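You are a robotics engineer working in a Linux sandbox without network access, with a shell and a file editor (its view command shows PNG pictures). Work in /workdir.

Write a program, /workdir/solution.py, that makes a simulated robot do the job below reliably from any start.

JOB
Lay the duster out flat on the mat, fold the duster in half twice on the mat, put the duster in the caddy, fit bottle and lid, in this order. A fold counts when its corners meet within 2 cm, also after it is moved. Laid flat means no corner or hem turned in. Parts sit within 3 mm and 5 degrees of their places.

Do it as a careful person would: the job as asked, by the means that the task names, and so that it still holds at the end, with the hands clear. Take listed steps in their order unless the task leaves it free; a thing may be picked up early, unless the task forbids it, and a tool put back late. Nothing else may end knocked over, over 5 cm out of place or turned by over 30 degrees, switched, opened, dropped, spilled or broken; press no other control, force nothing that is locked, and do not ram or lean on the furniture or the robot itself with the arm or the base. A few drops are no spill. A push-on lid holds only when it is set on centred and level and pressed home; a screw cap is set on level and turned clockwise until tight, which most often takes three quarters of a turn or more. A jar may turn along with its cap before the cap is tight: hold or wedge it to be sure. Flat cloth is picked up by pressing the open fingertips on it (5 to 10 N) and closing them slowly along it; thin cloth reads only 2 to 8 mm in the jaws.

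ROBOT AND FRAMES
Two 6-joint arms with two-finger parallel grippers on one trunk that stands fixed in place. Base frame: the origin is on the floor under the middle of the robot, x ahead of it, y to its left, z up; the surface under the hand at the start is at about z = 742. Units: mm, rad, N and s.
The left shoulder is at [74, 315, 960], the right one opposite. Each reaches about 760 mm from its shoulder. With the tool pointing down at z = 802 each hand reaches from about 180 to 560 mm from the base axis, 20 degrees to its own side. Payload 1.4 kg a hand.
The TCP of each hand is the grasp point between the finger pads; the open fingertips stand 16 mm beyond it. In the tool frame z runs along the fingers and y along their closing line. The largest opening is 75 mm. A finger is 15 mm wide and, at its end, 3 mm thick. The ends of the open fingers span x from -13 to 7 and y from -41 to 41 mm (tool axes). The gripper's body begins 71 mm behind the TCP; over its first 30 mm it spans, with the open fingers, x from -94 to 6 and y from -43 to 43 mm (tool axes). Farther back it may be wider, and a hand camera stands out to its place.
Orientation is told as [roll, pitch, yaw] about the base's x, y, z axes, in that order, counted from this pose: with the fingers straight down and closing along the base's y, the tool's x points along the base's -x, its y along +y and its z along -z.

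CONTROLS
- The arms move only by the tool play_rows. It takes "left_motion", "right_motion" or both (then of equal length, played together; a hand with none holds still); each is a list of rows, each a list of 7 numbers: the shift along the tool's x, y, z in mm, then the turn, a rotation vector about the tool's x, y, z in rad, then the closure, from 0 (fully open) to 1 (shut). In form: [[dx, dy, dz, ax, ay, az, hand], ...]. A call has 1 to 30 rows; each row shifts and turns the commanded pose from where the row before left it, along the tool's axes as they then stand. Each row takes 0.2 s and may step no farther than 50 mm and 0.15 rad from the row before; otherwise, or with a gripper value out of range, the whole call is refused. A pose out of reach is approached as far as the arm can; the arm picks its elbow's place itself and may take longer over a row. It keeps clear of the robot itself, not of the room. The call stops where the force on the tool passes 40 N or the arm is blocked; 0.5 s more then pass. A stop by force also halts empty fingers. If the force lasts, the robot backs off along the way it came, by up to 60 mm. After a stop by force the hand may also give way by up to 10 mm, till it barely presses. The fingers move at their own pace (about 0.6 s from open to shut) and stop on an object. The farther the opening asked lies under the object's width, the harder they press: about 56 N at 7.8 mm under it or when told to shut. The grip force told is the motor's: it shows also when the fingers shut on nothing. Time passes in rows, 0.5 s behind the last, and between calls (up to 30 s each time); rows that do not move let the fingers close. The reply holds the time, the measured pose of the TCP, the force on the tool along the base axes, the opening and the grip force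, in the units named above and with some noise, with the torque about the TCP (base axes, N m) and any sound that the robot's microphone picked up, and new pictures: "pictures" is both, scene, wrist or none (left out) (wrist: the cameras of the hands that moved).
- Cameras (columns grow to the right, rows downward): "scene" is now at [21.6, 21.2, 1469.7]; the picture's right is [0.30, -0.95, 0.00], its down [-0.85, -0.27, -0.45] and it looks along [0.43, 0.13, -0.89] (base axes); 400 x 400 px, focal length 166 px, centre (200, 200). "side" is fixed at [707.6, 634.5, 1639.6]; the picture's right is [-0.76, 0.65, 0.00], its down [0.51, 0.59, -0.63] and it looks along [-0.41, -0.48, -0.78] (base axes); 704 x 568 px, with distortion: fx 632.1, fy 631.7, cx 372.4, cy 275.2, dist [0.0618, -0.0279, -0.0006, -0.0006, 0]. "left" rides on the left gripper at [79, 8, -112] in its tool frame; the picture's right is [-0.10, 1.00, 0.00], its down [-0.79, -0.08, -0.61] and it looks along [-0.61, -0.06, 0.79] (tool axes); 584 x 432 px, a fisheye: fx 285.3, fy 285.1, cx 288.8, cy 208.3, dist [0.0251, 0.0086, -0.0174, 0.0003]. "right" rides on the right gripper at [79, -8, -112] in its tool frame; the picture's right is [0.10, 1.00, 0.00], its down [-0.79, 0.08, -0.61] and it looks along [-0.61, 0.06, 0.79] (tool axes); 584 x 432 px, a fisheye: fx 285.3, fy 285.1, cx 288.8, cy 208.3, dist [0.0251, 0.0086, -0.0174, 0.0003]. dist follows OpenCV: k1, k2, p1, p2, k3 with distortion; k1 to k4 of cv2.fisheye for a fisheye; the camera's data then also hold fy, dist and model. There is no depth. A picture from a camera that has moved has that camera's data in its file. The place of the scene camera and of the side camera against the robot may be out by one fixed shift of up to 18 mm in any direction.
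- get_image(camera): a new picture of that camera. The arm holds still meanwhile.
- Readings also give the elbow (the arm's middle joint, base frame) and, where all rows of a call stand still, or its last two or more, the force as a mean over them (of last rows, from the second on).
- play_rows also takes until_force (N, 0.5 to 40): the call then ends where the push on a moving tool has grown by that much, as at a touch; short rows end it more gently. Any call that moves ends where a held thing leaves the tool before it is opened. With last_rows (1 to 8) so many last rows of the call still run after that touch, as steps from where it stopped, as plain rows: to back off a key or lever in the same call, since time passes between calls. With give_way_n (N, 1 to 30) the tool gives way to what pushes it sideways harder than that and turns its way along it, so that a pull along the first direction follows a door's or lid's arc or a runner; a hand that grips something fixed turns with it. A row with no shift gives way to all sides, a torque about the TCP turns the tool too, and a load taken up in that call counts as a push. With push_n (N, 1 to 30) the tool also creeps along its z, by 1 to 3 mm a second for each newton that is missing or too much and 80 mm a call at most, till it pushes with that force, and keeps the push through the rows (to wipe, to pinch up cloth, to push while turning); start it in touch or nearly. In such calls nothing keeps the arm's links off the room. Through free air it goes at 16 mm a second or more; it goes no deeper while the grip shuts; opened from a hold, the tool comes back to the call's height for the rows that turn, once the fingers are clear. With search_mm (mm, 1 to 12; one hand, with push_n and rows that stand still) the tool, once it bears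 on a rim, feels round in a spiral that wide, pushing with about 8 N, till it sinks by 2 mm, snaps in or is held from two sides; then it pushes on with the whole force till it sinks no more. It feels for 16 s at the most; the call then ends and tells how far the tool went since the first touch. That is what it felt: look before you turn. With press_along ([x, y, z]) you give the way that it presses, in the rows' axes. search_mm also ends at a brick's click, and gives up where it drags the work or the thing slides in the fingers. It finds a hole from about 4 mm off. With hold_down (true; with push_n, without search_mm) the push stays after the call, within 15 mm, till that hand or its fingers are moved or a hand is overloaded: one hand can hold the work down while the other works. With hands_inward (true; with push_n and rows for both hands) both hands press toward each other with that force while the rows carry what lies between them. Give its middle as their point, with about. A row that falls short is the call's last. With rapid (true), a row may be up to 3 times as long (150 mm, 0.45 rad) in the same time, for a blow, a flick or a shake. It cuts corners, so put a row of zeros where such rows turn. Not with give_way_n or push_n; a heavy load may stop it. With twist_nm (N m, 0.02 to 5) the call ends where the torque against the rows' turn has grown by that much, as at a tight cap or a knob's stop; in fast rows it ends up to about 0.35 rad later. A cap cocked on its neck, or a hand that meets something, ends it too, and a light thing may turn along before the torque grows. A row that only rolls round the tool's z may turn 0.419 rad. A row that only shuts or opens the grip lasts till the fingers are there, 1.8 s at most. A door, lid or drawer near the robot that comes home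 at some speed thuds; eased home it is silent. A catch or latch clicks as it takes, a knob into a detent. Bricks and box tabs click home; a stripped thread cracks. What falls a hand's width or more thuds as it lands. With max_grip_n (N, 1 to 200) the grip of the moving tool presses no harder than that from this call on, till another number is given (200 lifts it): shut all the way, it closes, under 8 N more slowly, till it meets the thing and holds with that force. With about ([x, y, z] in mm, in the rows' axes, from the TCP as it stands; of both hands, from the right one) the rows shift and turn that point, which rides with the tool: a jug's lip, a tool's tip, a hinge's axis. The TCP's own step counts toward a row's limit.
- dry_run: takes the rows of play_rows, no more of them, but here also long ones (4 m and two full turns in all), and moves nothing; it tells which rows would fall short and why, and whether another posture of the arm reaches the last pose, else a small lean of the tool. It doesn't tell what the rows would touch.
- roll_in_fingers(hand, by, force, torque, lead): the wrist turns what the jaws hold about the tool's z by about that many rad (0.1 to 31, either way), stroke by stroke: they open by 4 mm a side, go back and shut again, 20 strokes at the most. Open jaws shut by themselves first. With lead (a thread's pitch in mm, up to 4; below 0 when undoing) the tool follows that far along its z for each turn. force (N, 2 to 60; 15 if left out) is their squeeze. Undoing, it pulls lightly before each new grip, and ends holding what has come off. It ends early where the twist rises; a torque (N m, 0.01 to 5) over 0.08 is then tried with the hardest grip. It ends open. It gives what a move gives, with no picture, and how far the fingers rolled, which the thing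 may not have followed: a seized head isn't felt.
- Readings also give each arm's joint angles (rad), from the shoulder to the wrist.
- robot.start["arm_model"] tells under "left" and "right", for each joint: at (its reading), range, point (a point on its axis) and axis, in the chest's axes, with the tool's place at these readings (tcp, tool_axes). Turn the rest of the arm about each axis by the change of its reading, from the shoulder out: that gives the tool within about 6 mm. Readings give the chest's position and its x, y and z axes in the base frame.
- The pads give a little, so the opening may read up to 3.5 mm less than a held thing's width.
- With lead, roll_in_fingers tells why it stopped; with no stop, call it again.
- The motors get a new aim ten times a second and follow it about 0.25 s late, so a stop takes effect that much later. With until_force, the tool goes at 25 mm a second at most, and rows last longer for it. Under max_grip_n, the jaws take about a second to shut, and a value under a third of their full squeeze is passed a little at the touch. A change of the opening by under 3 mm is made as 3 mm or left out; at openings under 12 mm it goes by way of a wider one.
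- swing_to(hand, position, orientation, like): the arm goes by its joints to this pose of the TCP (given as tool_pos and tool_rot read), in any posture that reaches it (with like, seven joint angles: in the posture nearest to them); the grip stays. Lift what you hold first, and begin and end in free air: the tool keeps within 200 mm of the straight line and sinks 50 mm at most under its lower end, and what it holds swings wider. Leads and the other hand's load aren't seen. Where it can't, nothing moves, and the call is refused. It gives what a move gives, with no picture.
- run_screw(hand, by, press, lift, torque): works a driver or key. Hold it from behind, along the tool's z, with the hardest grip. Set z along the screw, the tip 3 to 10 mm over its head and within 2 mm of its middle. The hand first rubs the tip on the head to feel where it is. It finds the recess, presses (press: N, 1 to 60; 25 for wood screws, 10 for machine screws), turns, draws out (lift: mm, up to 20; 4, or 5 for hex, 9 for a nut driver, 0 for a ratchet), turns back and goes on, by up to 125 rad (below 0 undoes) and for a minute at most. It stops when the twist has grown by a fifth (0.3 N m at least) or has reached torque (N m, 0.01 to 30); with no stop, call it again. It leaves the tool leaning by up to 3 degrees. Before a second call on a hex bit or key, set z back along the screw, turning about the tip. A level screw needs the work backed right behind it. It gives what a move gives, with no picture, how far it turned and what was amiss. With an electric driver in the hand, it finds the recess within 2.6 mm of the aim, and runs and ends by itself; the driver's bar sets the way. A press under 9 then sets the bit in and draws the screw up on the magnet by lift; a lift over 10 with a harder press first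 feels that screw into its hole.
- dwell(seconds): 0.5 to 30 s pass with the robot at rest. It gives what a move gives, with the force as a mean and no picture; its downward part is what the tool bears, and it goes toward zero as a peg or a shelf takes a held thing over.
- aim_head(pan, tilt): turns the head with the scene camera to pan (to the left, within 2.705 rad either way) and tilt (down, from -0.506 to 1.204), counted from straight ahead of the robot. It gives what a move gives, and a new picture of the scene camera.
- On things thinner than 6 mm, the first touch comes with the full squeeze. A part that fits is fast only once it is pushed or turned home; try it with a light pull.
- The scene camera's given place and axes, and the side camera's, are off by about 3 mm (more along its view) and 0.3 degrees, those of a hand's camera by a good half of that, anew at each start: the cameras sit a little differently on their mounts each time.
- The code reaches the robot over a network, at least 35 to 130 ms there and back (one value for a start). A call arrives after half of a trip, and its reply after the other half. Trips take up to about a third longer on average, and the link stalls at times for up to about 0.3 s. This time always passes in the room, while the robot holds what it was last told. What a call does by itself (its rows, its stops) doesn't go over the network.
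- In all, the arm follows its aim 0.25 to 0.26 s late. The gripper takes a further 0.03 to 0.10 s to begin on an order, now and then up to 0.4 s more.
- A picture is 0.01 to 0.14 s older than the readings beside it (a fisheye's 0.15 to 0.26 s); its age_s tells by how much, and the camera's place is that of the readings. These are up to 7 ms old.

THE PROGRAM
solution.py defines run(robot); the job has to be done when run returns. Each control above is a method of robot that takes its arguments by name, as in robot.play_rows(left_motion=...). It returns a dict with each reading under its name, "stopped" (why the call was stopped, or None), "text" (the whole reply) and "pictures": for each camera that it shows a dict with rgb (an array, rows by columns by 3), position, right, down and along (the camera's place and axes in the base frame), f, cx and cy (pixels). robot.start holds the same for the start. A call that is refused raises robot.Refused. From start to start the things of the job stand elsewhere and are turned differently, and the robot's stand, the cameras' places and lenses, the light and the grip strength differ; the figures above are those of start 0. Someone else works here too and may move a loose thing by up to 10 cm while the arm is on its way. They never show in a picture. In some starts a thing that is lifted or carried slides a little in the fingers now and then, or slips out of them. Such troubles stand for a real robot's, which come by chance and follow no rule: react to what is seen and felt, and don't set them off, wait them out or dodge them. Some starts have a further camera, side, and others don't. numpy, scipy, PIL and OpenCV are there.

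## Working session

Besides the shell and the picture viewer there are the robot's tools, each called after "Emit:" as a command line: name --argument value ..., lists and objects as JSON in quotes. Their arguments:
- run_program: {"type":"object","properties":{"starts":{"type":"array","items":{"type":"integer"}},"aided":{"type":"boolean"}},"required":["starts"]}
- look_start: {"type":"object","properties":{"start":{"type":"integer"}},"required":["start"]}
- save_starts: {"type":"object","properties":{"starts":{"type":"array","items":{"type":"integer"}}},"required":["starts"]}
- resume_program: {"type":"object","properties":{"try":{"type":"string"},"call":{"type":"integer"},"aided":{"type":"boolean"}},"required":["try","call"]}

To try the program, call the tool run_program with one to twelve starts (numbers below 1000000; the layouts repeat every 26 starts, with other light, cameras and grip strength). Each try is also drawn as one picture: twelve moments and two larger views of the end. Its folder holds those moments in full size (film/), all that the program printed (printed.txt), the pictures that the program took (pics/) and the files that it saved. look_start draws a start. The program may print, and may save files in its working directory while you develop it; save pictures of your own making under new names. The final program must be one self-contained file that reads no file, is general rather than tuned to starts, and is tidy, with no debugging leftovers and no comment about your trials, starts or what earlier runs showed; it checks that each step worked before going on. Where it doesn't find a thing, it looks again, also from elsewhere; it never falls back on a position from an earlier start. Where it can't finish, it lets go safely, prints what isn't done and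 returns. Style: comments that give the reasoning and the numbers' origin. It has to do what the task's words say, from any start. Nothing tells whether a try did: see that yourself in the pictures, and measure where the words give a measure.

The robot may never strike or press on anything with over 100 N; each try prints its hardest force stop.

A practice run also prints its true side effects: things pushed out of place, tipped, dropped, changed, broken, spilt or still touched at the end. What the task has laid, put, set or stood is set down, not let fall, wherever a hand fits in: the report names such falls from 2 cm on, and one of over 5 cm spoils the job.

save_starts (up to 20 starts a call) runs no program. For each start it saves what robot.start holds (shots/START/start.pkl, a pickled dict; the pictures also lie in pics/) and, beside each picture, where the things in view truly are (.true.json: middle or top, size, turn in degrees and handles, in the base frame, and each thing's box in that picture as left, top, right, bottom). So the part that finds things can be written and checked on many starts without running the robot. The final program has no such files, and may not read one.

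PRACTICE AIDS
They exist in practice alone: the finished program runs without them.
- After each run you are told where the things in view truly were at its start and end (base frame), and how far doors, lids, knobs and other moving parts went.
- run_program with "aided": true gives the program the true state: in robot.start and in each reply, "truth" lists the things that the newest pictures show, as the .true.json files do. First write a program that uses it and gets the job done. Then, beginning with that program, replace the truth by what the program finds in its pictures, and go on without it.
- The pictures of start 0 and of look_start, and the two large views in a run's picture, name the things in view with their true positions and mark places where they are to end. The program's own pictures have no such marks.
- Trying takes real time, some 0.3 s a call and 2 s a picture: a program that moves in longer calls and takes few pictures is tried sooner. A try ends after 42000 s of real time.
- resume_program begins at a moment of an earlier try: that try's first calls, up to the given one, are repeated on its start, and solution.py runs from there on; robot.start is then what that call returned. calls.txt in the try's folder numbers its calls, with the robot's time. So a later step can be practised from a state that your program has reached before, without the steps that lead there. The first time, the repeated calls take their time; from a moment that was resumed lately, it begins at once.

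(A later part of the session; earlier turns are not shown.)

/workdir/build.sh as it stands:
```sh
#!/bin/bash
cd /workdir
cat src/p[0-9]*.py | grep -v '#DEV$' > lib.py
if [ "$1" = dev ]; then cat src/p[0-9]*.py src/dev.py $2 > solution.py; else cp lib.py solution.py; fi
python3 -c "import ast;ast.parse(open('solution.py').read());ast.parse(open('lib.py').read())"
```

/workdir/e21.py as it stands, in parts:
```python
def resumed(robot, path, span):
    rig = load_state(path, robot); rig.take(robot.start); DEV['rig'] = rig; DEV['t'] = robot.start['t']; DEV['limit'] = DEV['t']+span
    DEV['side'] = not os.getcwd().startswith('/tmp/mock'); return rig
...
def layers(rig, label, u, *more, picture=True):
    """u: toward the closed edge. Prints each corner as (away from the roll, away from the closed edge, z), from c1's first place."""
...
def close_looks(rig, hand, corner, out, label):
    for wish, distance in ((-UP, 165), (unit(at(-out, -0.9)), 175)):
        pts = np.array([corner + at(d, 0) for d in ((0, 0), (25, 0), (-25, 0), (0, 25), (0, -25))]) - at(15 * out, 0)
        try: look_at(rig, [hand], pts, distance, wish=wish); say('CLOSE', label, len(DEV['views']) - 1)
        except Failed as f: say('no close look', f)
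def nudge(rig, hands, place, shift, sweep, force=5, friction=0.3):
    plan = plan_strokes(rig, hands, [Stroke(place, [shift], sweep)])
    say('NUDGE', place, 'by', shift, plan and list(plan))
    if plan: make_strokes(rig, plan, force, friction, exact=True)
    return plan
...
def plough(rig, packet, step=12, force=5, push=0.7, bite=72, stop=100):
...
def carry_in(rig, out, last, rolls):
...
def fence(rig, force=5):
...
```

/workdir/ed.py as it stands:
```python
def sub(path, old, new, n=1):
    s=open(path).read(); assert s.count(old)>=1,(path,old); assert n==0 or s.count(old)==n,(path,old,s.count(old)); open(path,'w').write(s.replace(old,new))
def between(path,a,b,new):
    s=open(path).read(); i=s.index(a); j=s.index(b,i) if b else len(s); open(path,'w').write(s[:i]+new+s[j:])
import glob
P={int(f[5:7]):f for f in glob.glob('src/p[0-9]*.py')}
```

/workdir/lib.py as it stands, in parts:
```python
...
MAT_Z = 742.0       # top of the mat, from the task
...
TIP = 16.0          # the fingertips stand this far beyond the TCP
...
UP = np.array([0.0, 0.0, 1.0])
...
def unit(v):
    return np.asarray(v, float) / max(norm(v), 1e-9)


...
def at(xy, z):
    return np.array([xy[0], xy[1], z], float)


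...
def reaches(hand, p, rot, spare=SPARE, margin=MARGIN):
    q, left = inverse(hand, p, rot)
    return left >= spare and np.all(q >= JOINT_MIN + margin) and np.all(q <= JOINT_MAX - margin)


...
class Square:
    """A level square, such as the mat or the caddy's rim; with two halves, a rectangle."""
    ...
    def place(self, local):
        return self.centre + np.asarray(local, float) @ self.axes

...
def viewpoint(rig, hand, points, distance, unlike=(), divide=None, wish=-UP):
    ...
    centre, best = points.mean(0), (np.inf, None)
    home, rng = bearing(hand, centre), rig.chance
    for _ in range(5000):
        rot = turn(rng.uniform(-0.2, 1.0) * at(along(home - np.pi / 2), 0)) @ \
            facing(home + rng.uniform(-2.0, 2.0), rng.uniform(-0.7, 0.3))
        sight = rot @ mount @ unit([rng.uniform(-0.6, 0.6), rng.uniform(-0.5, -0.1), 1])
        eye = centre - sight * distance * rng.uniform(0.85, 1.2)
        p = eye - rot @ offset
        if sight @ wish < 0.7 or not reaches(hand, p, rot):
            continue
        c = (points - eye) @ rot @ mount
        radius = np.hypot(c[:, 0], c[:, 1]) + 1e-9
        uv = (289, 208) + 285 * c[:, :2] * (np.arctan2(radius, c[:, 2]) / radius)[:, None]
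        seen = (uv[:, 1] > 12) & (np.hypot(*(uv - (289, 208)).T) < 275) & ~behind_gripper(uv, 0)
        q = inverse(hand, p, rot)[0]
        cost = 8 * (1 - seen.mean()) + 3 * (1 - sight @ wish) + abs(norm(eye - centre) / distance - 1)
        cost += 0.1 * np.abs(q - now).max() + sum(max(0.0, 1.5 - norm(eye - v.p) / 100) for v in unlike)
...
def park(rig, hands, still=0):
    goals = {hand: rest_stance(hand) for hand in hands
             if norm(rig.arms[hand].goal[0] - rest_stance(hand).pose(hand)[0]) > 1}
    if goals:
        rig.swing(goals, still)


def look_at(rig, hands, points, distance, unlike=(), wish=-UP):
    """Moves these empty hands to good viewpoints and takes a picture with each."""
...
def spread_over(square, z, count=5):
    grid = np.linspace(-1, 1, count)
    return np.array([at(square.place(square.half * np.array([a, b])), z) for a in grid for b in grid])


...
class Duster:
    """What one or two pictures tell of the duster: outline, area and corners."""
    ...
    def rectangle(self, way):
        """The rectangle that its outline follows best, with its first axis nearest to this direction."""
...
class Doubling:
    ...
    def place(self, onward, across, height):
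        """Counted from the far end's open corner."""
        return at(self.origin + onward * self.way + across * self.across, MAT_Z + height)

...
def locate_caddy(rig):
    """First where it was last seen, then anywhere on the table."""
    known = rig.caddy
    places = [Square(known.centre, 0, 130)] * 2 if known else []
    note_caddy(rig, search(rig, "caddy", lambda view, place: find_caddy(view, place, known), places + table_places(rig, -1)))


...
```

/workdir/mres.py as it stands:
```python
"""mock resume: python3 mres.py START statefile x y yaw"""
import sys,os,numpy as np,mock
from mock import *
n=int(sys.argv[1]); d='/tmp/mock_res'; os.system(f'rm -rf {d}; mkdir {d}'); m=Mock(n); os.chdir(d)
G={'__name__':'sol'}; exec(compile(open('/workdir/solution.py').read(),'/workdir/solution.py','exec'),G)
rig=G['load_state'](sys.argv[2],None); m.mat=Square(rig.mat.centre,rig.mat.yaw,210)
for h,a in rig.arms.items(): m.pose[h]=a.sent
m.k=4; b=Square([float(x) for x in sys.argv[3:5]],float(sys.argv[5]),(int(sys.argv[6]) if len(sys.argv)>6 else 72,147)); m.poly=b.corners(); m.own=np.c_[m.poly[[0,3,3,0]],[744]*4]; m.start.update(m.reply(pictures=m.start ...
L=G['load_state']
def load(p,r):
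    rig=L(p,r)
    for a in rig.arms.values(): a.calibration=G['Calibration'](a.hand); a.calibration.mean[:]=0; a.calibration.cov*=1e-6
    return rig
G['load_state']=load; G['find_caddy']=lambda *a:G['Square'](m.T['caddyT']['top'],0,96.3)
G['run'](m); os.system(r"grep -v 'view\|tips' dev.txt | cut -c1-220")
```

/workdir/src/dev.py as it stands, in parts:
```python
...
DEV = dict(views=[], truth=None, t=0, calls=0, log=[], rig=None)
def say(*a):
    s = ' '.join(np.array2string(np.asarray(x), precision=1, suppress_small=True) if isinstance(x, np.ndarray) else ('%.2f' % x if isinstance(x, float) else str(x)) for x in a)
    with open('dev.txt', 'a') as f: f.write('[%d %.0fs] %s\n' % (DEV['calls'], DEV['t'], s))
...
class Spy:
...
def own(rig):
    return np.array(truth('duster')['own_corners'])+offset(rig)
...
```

View /workdir/v/a.png

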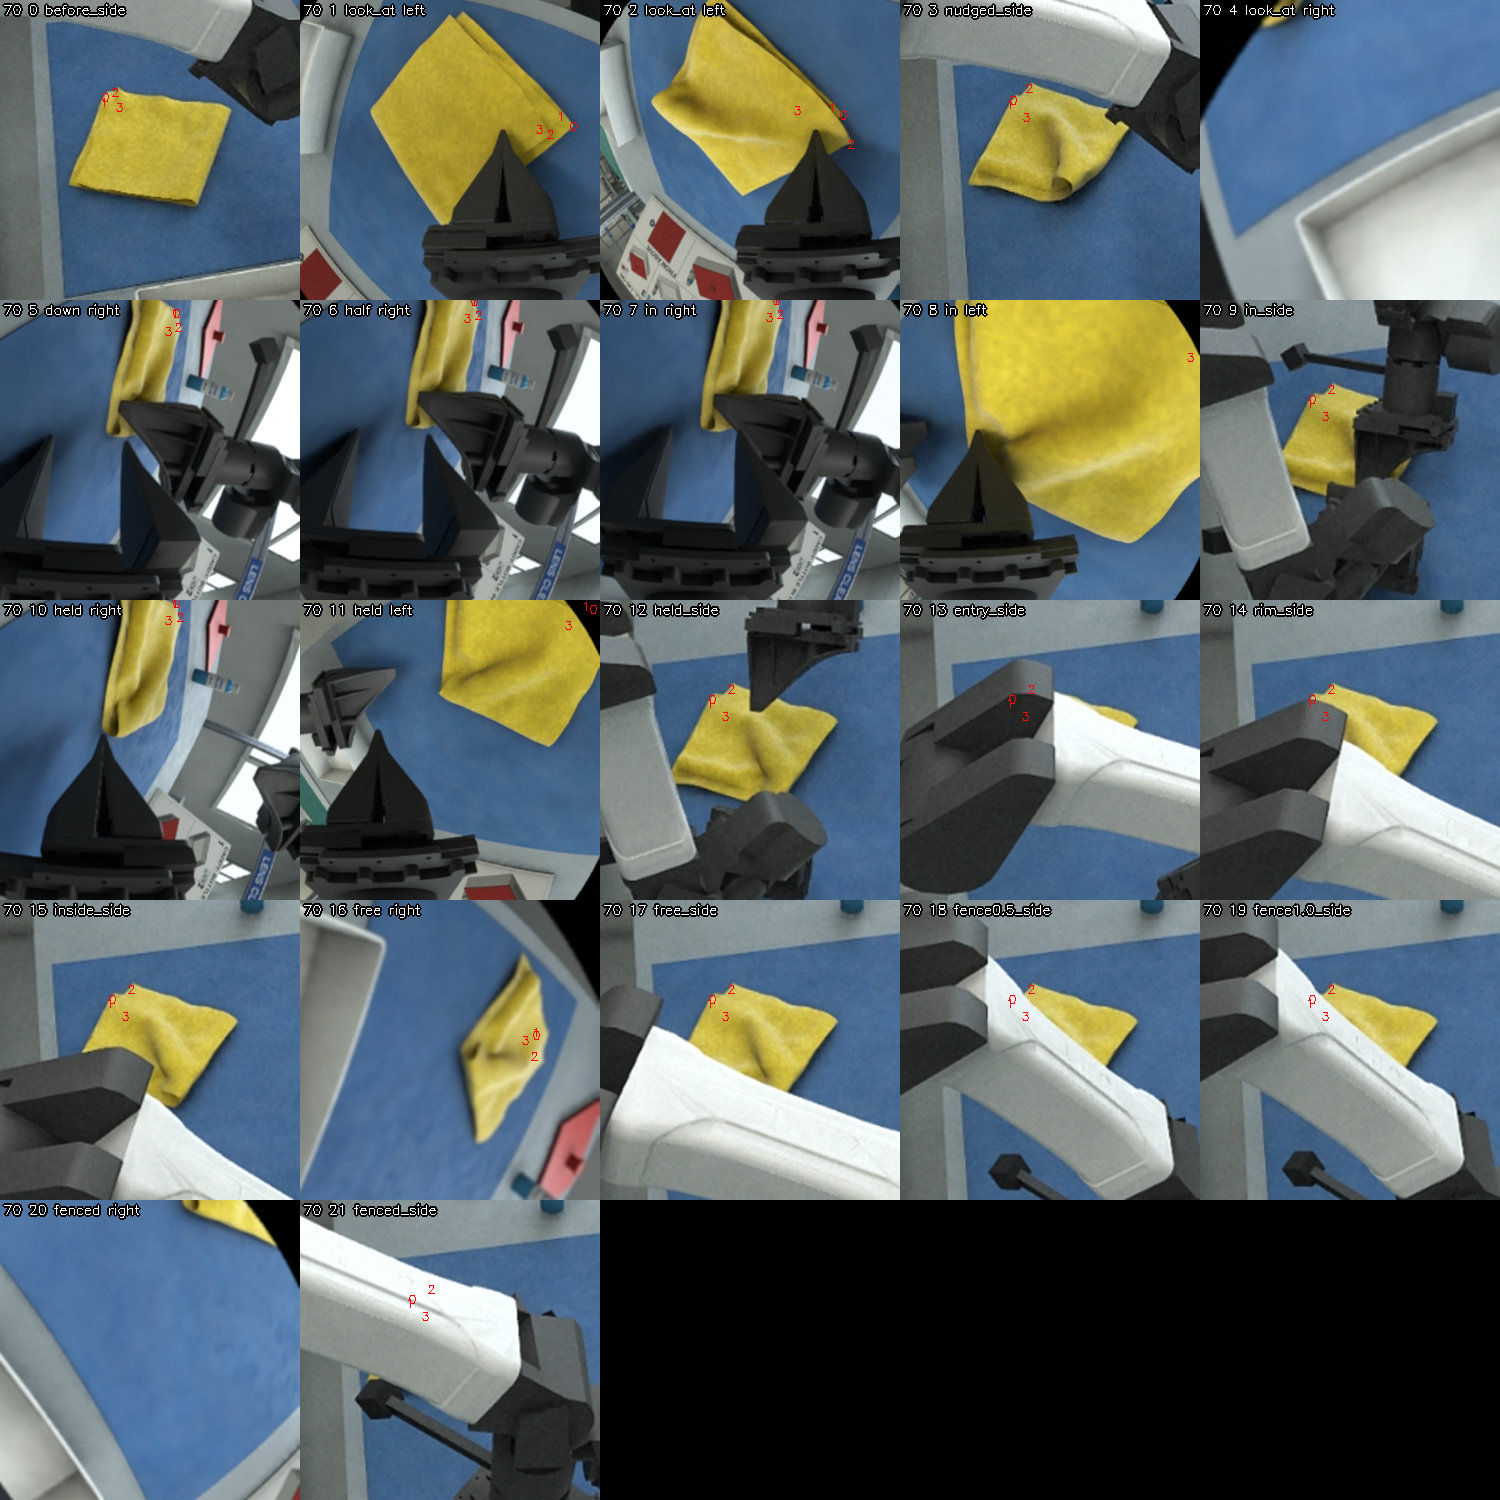

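```bash
cd /workdir && cat > /tmp/e.py <<'EOF'
import sys; sys.path.insert(0,'/workdir')
from ed import *
sub(P[4], "if sight @ wish < 0.7 or not reaches(hand, p, rot):", "if sight @ wish < 0.7 or (p + TIP * rot[:, 2])[2] < MAT_Z + 55 or not reaches(hand, p, rot):")
sub('e21.py', "((-UP, 165), (unit(at(-out, -0.9)), 175))", "((-UP, 200), (unit(at(-out, -1.0)), 220))")
EOF
python3 /tmp/e.py; cat > x1.py <<'EOF'
def run(robot):
    robot = Spy(robot)
    try:
        rig = resumed(robot, '/workdir/runs/047_start70/state_2_153.pkl', 130)
        packet = Square((370.5, -26.3), -0.40, (75.5, 74.7)); out = -packet.axes[1]; DEV['stack'] = [0, 3, 1, 2]
        layers(rig, 'before', out)
        corner = unit(packet.axes[1] - packet.axes[0])
        c = own(rig)[DEV['stack']]
        nudge(rig, ['left'], at(c[3][:2] - 20 * corner, MAT_Z + 10), -14 * packet.axes[0], 15 * corner)
        layers(rig, 'nudged', out)
        close_looks(rig, 'left', at(packet.place(packet.half * (-1, 1)), 748), corner, 'packet')
        park(rig, ['left']); locate_caddy(rig)
        layers(rig, 'located', out)
        packet = Duster(look_at(rig, ['right'], spread_over(packet, MAT_Z), 300), packet.centre).rectangle(packet.axes[0]); out = -packet.axes[1]; say(packet.centre, packet.yaw, packet.half)
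        plough(rig, packet)
        park(rig, ['left'])
        carry_in(rig, out, 24, (0.0, 0.0))
        fence(rig)
    except TimeUp: say('TIME UP')
    except Failed as f: say('FAILED', f)
EOF
cat e21.py x1.py > e20.py; ./build.sh dev e20.py; python3 mres.py 18 /workdir/runs/047_start70/state_2_153.pkl 370 -26 -0.4 72 | cut -c1-150 | tail -22
```

```text
[9 11s] LY nudged c1 [0, 0, 2] rel [[0, 0, 2], [0, 294, 2], [0, 294, 2]] max 294.00 open 0.23 top 806.00
[11 13s] CLOSE packet 2
[13 16s] CLOSE packet 3
[17 22s] LY located c1 [0, 0, 2] rel [[0, 0, 2], [0, 294, 2], [0, 294, 2]] max 294.00 open 0.23 top 806.00
[19 25s] [369.9 -25.9] -0.40 [ 71.4 146.5]
[19 25s] backstop 0.10 [351.8 -68.7 754. ] 0.10 -0.29 -0.53
[24 33s]   left [-12.8  26.9 -37.9] [0. 0. 0.]
[29 39s] down [[-19.9, -13.1], [51.5, -4.1]] F [0. 0. 0.] w 72.00
[31 41s] half [[35.7, 2.5], [75.1, 17.0]] F [0. 0. 0.] w 42.00
[33 43s] shut [[67.4, -3.9], [71.5, -1.9]] F [0. 0. 0.] w 4.60
[35 43s] LY in c1 [0, 0, 2] rel [[0, 0, 2], [0, 294, 2], [0, 294, 2]] max 294.00 open 0.23 top 806.00
[40 46s] LY held c1 [0, 0, 2] rel [[0, 0, 2], [0, 294, 2], [0, 294, 2]] max 294.00 open 0.23 top 806.00 w 4.60
[43 55s] LY entry c1 [0, 0, 2] rel [[0, 0, 2], [-114, 271, 2], [-114, 271, 2]] max 294.00 open 0.23 top 806.00
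[45 57s] LY rim c1 [0, 0, 2] rel [[0, 0, 2], [-114, 271, 2], [-114, 271, 2]] max 294.00 open 0.23 top 806.00
[47 60s] LY inside c1 [0, 0, 2] rel [[0, 0, 2], [-114, 271, 2], [-114, 271, 2]] max 294.00 open 0.23 top 806.00 w 4.60
[51 63s] LY free c1 [0, 0, 2] rel [[0, 0, 2], [-114, 271, 2], [-114, 271, 2]] max 294.00 open 0.23 top 806.00 corner [-145.5  349.8]
[51 63s] FENCE [-66.2  70.3] [-70.8  70.8] [[-203.0, 214.0], [-203.0, 214.0], [-88.0, 485.0], [-88.0, 485.0]]
[56 71s] slid right lacking [-20. -12.] z 743.59 F [0. 0. 0.]
[58 73s] LY fence0.5 c1 [0, 0, 2] rel [[0, 0, 2], [-114, 271, 2], [-114, 271, 2]] max 294.00 open 0.23 top 806.00 [[-203.0, 214.0], [-203.0, 214.0], [
[59 74s] slid right lacking [-25.2 -18.2] z 744.06 F [0. 0. 0.]
[61 75s] LY fence1.0 c1 [0, 0, 2] rel [[0, 0, 2], [-114, 271, 2], [-114, 271, 2]] max 294.00 open 0.23 top 806.00 [[-203.0, 214.0], [-203.0, 214.0], [
[64 77s] LY fenced c1 [0, 0, 2] rel [[0, 0, 2], [-114, 271, 2], [-114, 271, 2]] max 294.00 open 0.23 top 806.00 [[-203.0, 214.0], [-203.0, 214.0], [-8
```

Emit:
resume_program --try "047_start70" --call 153 --aided true

```text
start 70: the program ran to its end; ended at 401 s after 65 calls; force stops 0; side effects: none; picture: runs/049_start70/film.png
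truly, at the start (base frame, mm): duster middle [535.0, -40.0, 763.0], its own corners [[529.0, -44.0, 743.0], [564.0, -137.0, 743.0], [505.0, -8.0, 769.0], [555.0, 39.0, 743.0]], 23% lying open; mat top [480.0, 0.0, 742.0], turned -90.0 degrees; caddy top [440.0, -345.0, 744.0], turned -90.0 degrees; polish bottle middle [536.0, 274.0, 792.0], turned -32.0 degrees; caddy lid middle [487.0, 455.0, 760.0], turned -69.0 degrees; caddy middle [464.0, -345.0, 767.0], turned -90.0 degrees
truly, at the end (base frame, mm): duster middle [420.0, -319.0, 751.0], its own corners [[346.0, -255.0, 745.0], [346.0, -258.0, 747.0], [352.0, -251.0, 758.0], [372.0, -263.0, 747.0]], 24% lying open; mat top [480.0, 0.0, 742.0], turned -90.0 degrees; caddy top [440.0, -345.0, 744.0], turned -90.0 degrees; polish bottle middle [536.0, 274.0, 792.0], turned -32.0 degrees; caddy lid middle [487.0, 455.0, 760.0], turned -69.0 degrees; caddy middle [464.0, -345.0, 767.0], turned -90.0 degrees
```

```bash
cd /workdir; grep -v "\] view\|  tips" runs/049_start70/dev.txt | cut -c1-240; python3 pv.py 049 5 70 '.' '' 99 300
```

```text
[1 317s] LY before c1 [0, 0, 1] rel [[-22, -14, 3], [-2, -11, 5], [-16, -5, 18]] max 26.70 open 0.27 top 760.00
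[1 317s] NUDGE [349.4  42.3 752. ] by [-12.9   5.5] ['left']
[6 324s] pressed left err [-3.8 -4.   0.6] F [ 3.9 -3.8  9.2]
[7 325s] slid left lacking [-9.   2.5] z 752.95 F [ 7.7 -3.6  3.9]
[8 326s] slid left lacking [-1.2 -0.5] z 753.09 F [ 7.2 -2.9  4.4]
[10 328s] LY nudged c1 [12, -2, 1] rel [[-24, -13, 3], [-2, -10, 5], [-9, -1, 12]] max 27.09 open 0.27 top 756.00
[12 331s] CLOSE packet 2
[14 336s] CLOSE packet 3
[18 343s] LY located c1 [12, -2, 1] rel [[-24, -13, 3], [-2, -10, 5], [-9, -1, 12]] max 27.09 open 0.27 top 756.00
[20 348s] [364.7 -20.7] -0.34 [75.7 75.9]
[20 348s] backstop 0.10 [372.7   2.  754. ] 0.16 -0.29 -0.53
[25 356s]   left [-4.4  0.3 -0.7] [-4.6  0.9  8.1]
[29 360s] down [[-9.6, 3.7], [61.2, 15.3]] F [ 0.2  1.8 12. ] w 71.80
[31 362s] half [[27.9, 5.0], [68.0, 17.9]] F [3.6 0.7 3.6] w 42.10
[33 364s] shut [[62.5, 8.8], [67.0, 11.1]] F [-6.1 -7.3 10.7] w 5.00
[35 364s] LY in c1 [12, -1, 1] rel [[-22, -15, 3], [-1, -10, 5], [-9, -2, 12]] max 26.48 open 0.19 top 776.00
[40 368s] LY held c1 [17, -17, 1] rel [[-21, -16, 3], [0, -10, 5], [-9, -2, 13]] max 26.70 open 0.20 top 780.00 w 5.00
[43 377s] LY entry c1 [-6, -278, 1] rel [[-27, -8, 4], [-4, -8, 5], [-7, 3, 6]] max 28.32 open 0.14 top 844.00
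[45 380s] LY rim c1 [-9, -302, 33] rel [[-27, 0, 39], [-1, -3, 45], [-3, 7, 52]] max 28.18 open 0.17 top 838.00
[47 383s] LY inside c1 [-12, -353, 3] rel [[-30, -9, 4], [-2, -8, 5], [-8, -1, 13]] max 31.34 open 0.19 top 786.00 w 4.90
[51 386s] LY free c1 [-11, -352, 3] rel [[-30, -9, 4], [-2, -9, 5], [-9, -1, 13]] max 31.34 open 0.23 top 782.00 corner [-81.4  56.7]
[51 386s] FENCE [-60.6  38.5] [-70.8  70.8] [[-92.0, 62.0], [-62.0, 52.0], [-90.0, 53.0], [-83.0, 60.0]]
[56 395s] slid right lacking [ 3.6 -0.5] z 752.92 F [ 5.2 -3.8  2.6]
[58 396s] LY fence0.5 c1 [-7, -337, 3] rel [[-27, -8, 4], [0, -6, 5], [-6, 0, 13]] max 28.18 open 0.25 top 776.00 [[-96.0, 77.0], [-69.0, 68.0], [-96.0, 71.0], [-90.0, 77.0]]
[59 397s] slid right lacking [2.3 2.5] z 752.67 F [ 5.6 -2.6  2.2]
[60 398s] slid right lacking [ 1.7 -2. ] z 753.13 F [-5.1 -2.   4.9]
[62 400s] LY fence1.0 c1 [-7, -324, 3] rel [[-26, -8, 3], [0, -1, 5], [-7, 3, 16]] max 27.20 open 0.24 top 773.00 [[-96.0, 90.0], [-70.0, 81.0], [-96.0, 89.0], [-89.0, 93.0]]
[65 401s] LY fenced c1 [-7, -324, 3] rel [[-26, -8, 5], [0, -3, 5], [-6, 4, 16]] max 27.28 open 0.24 top 773.00 [[-96.0, 90.0], [-70.0, 81.0], [-96.0, 87.0], [-90.0, 94.0]]
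```

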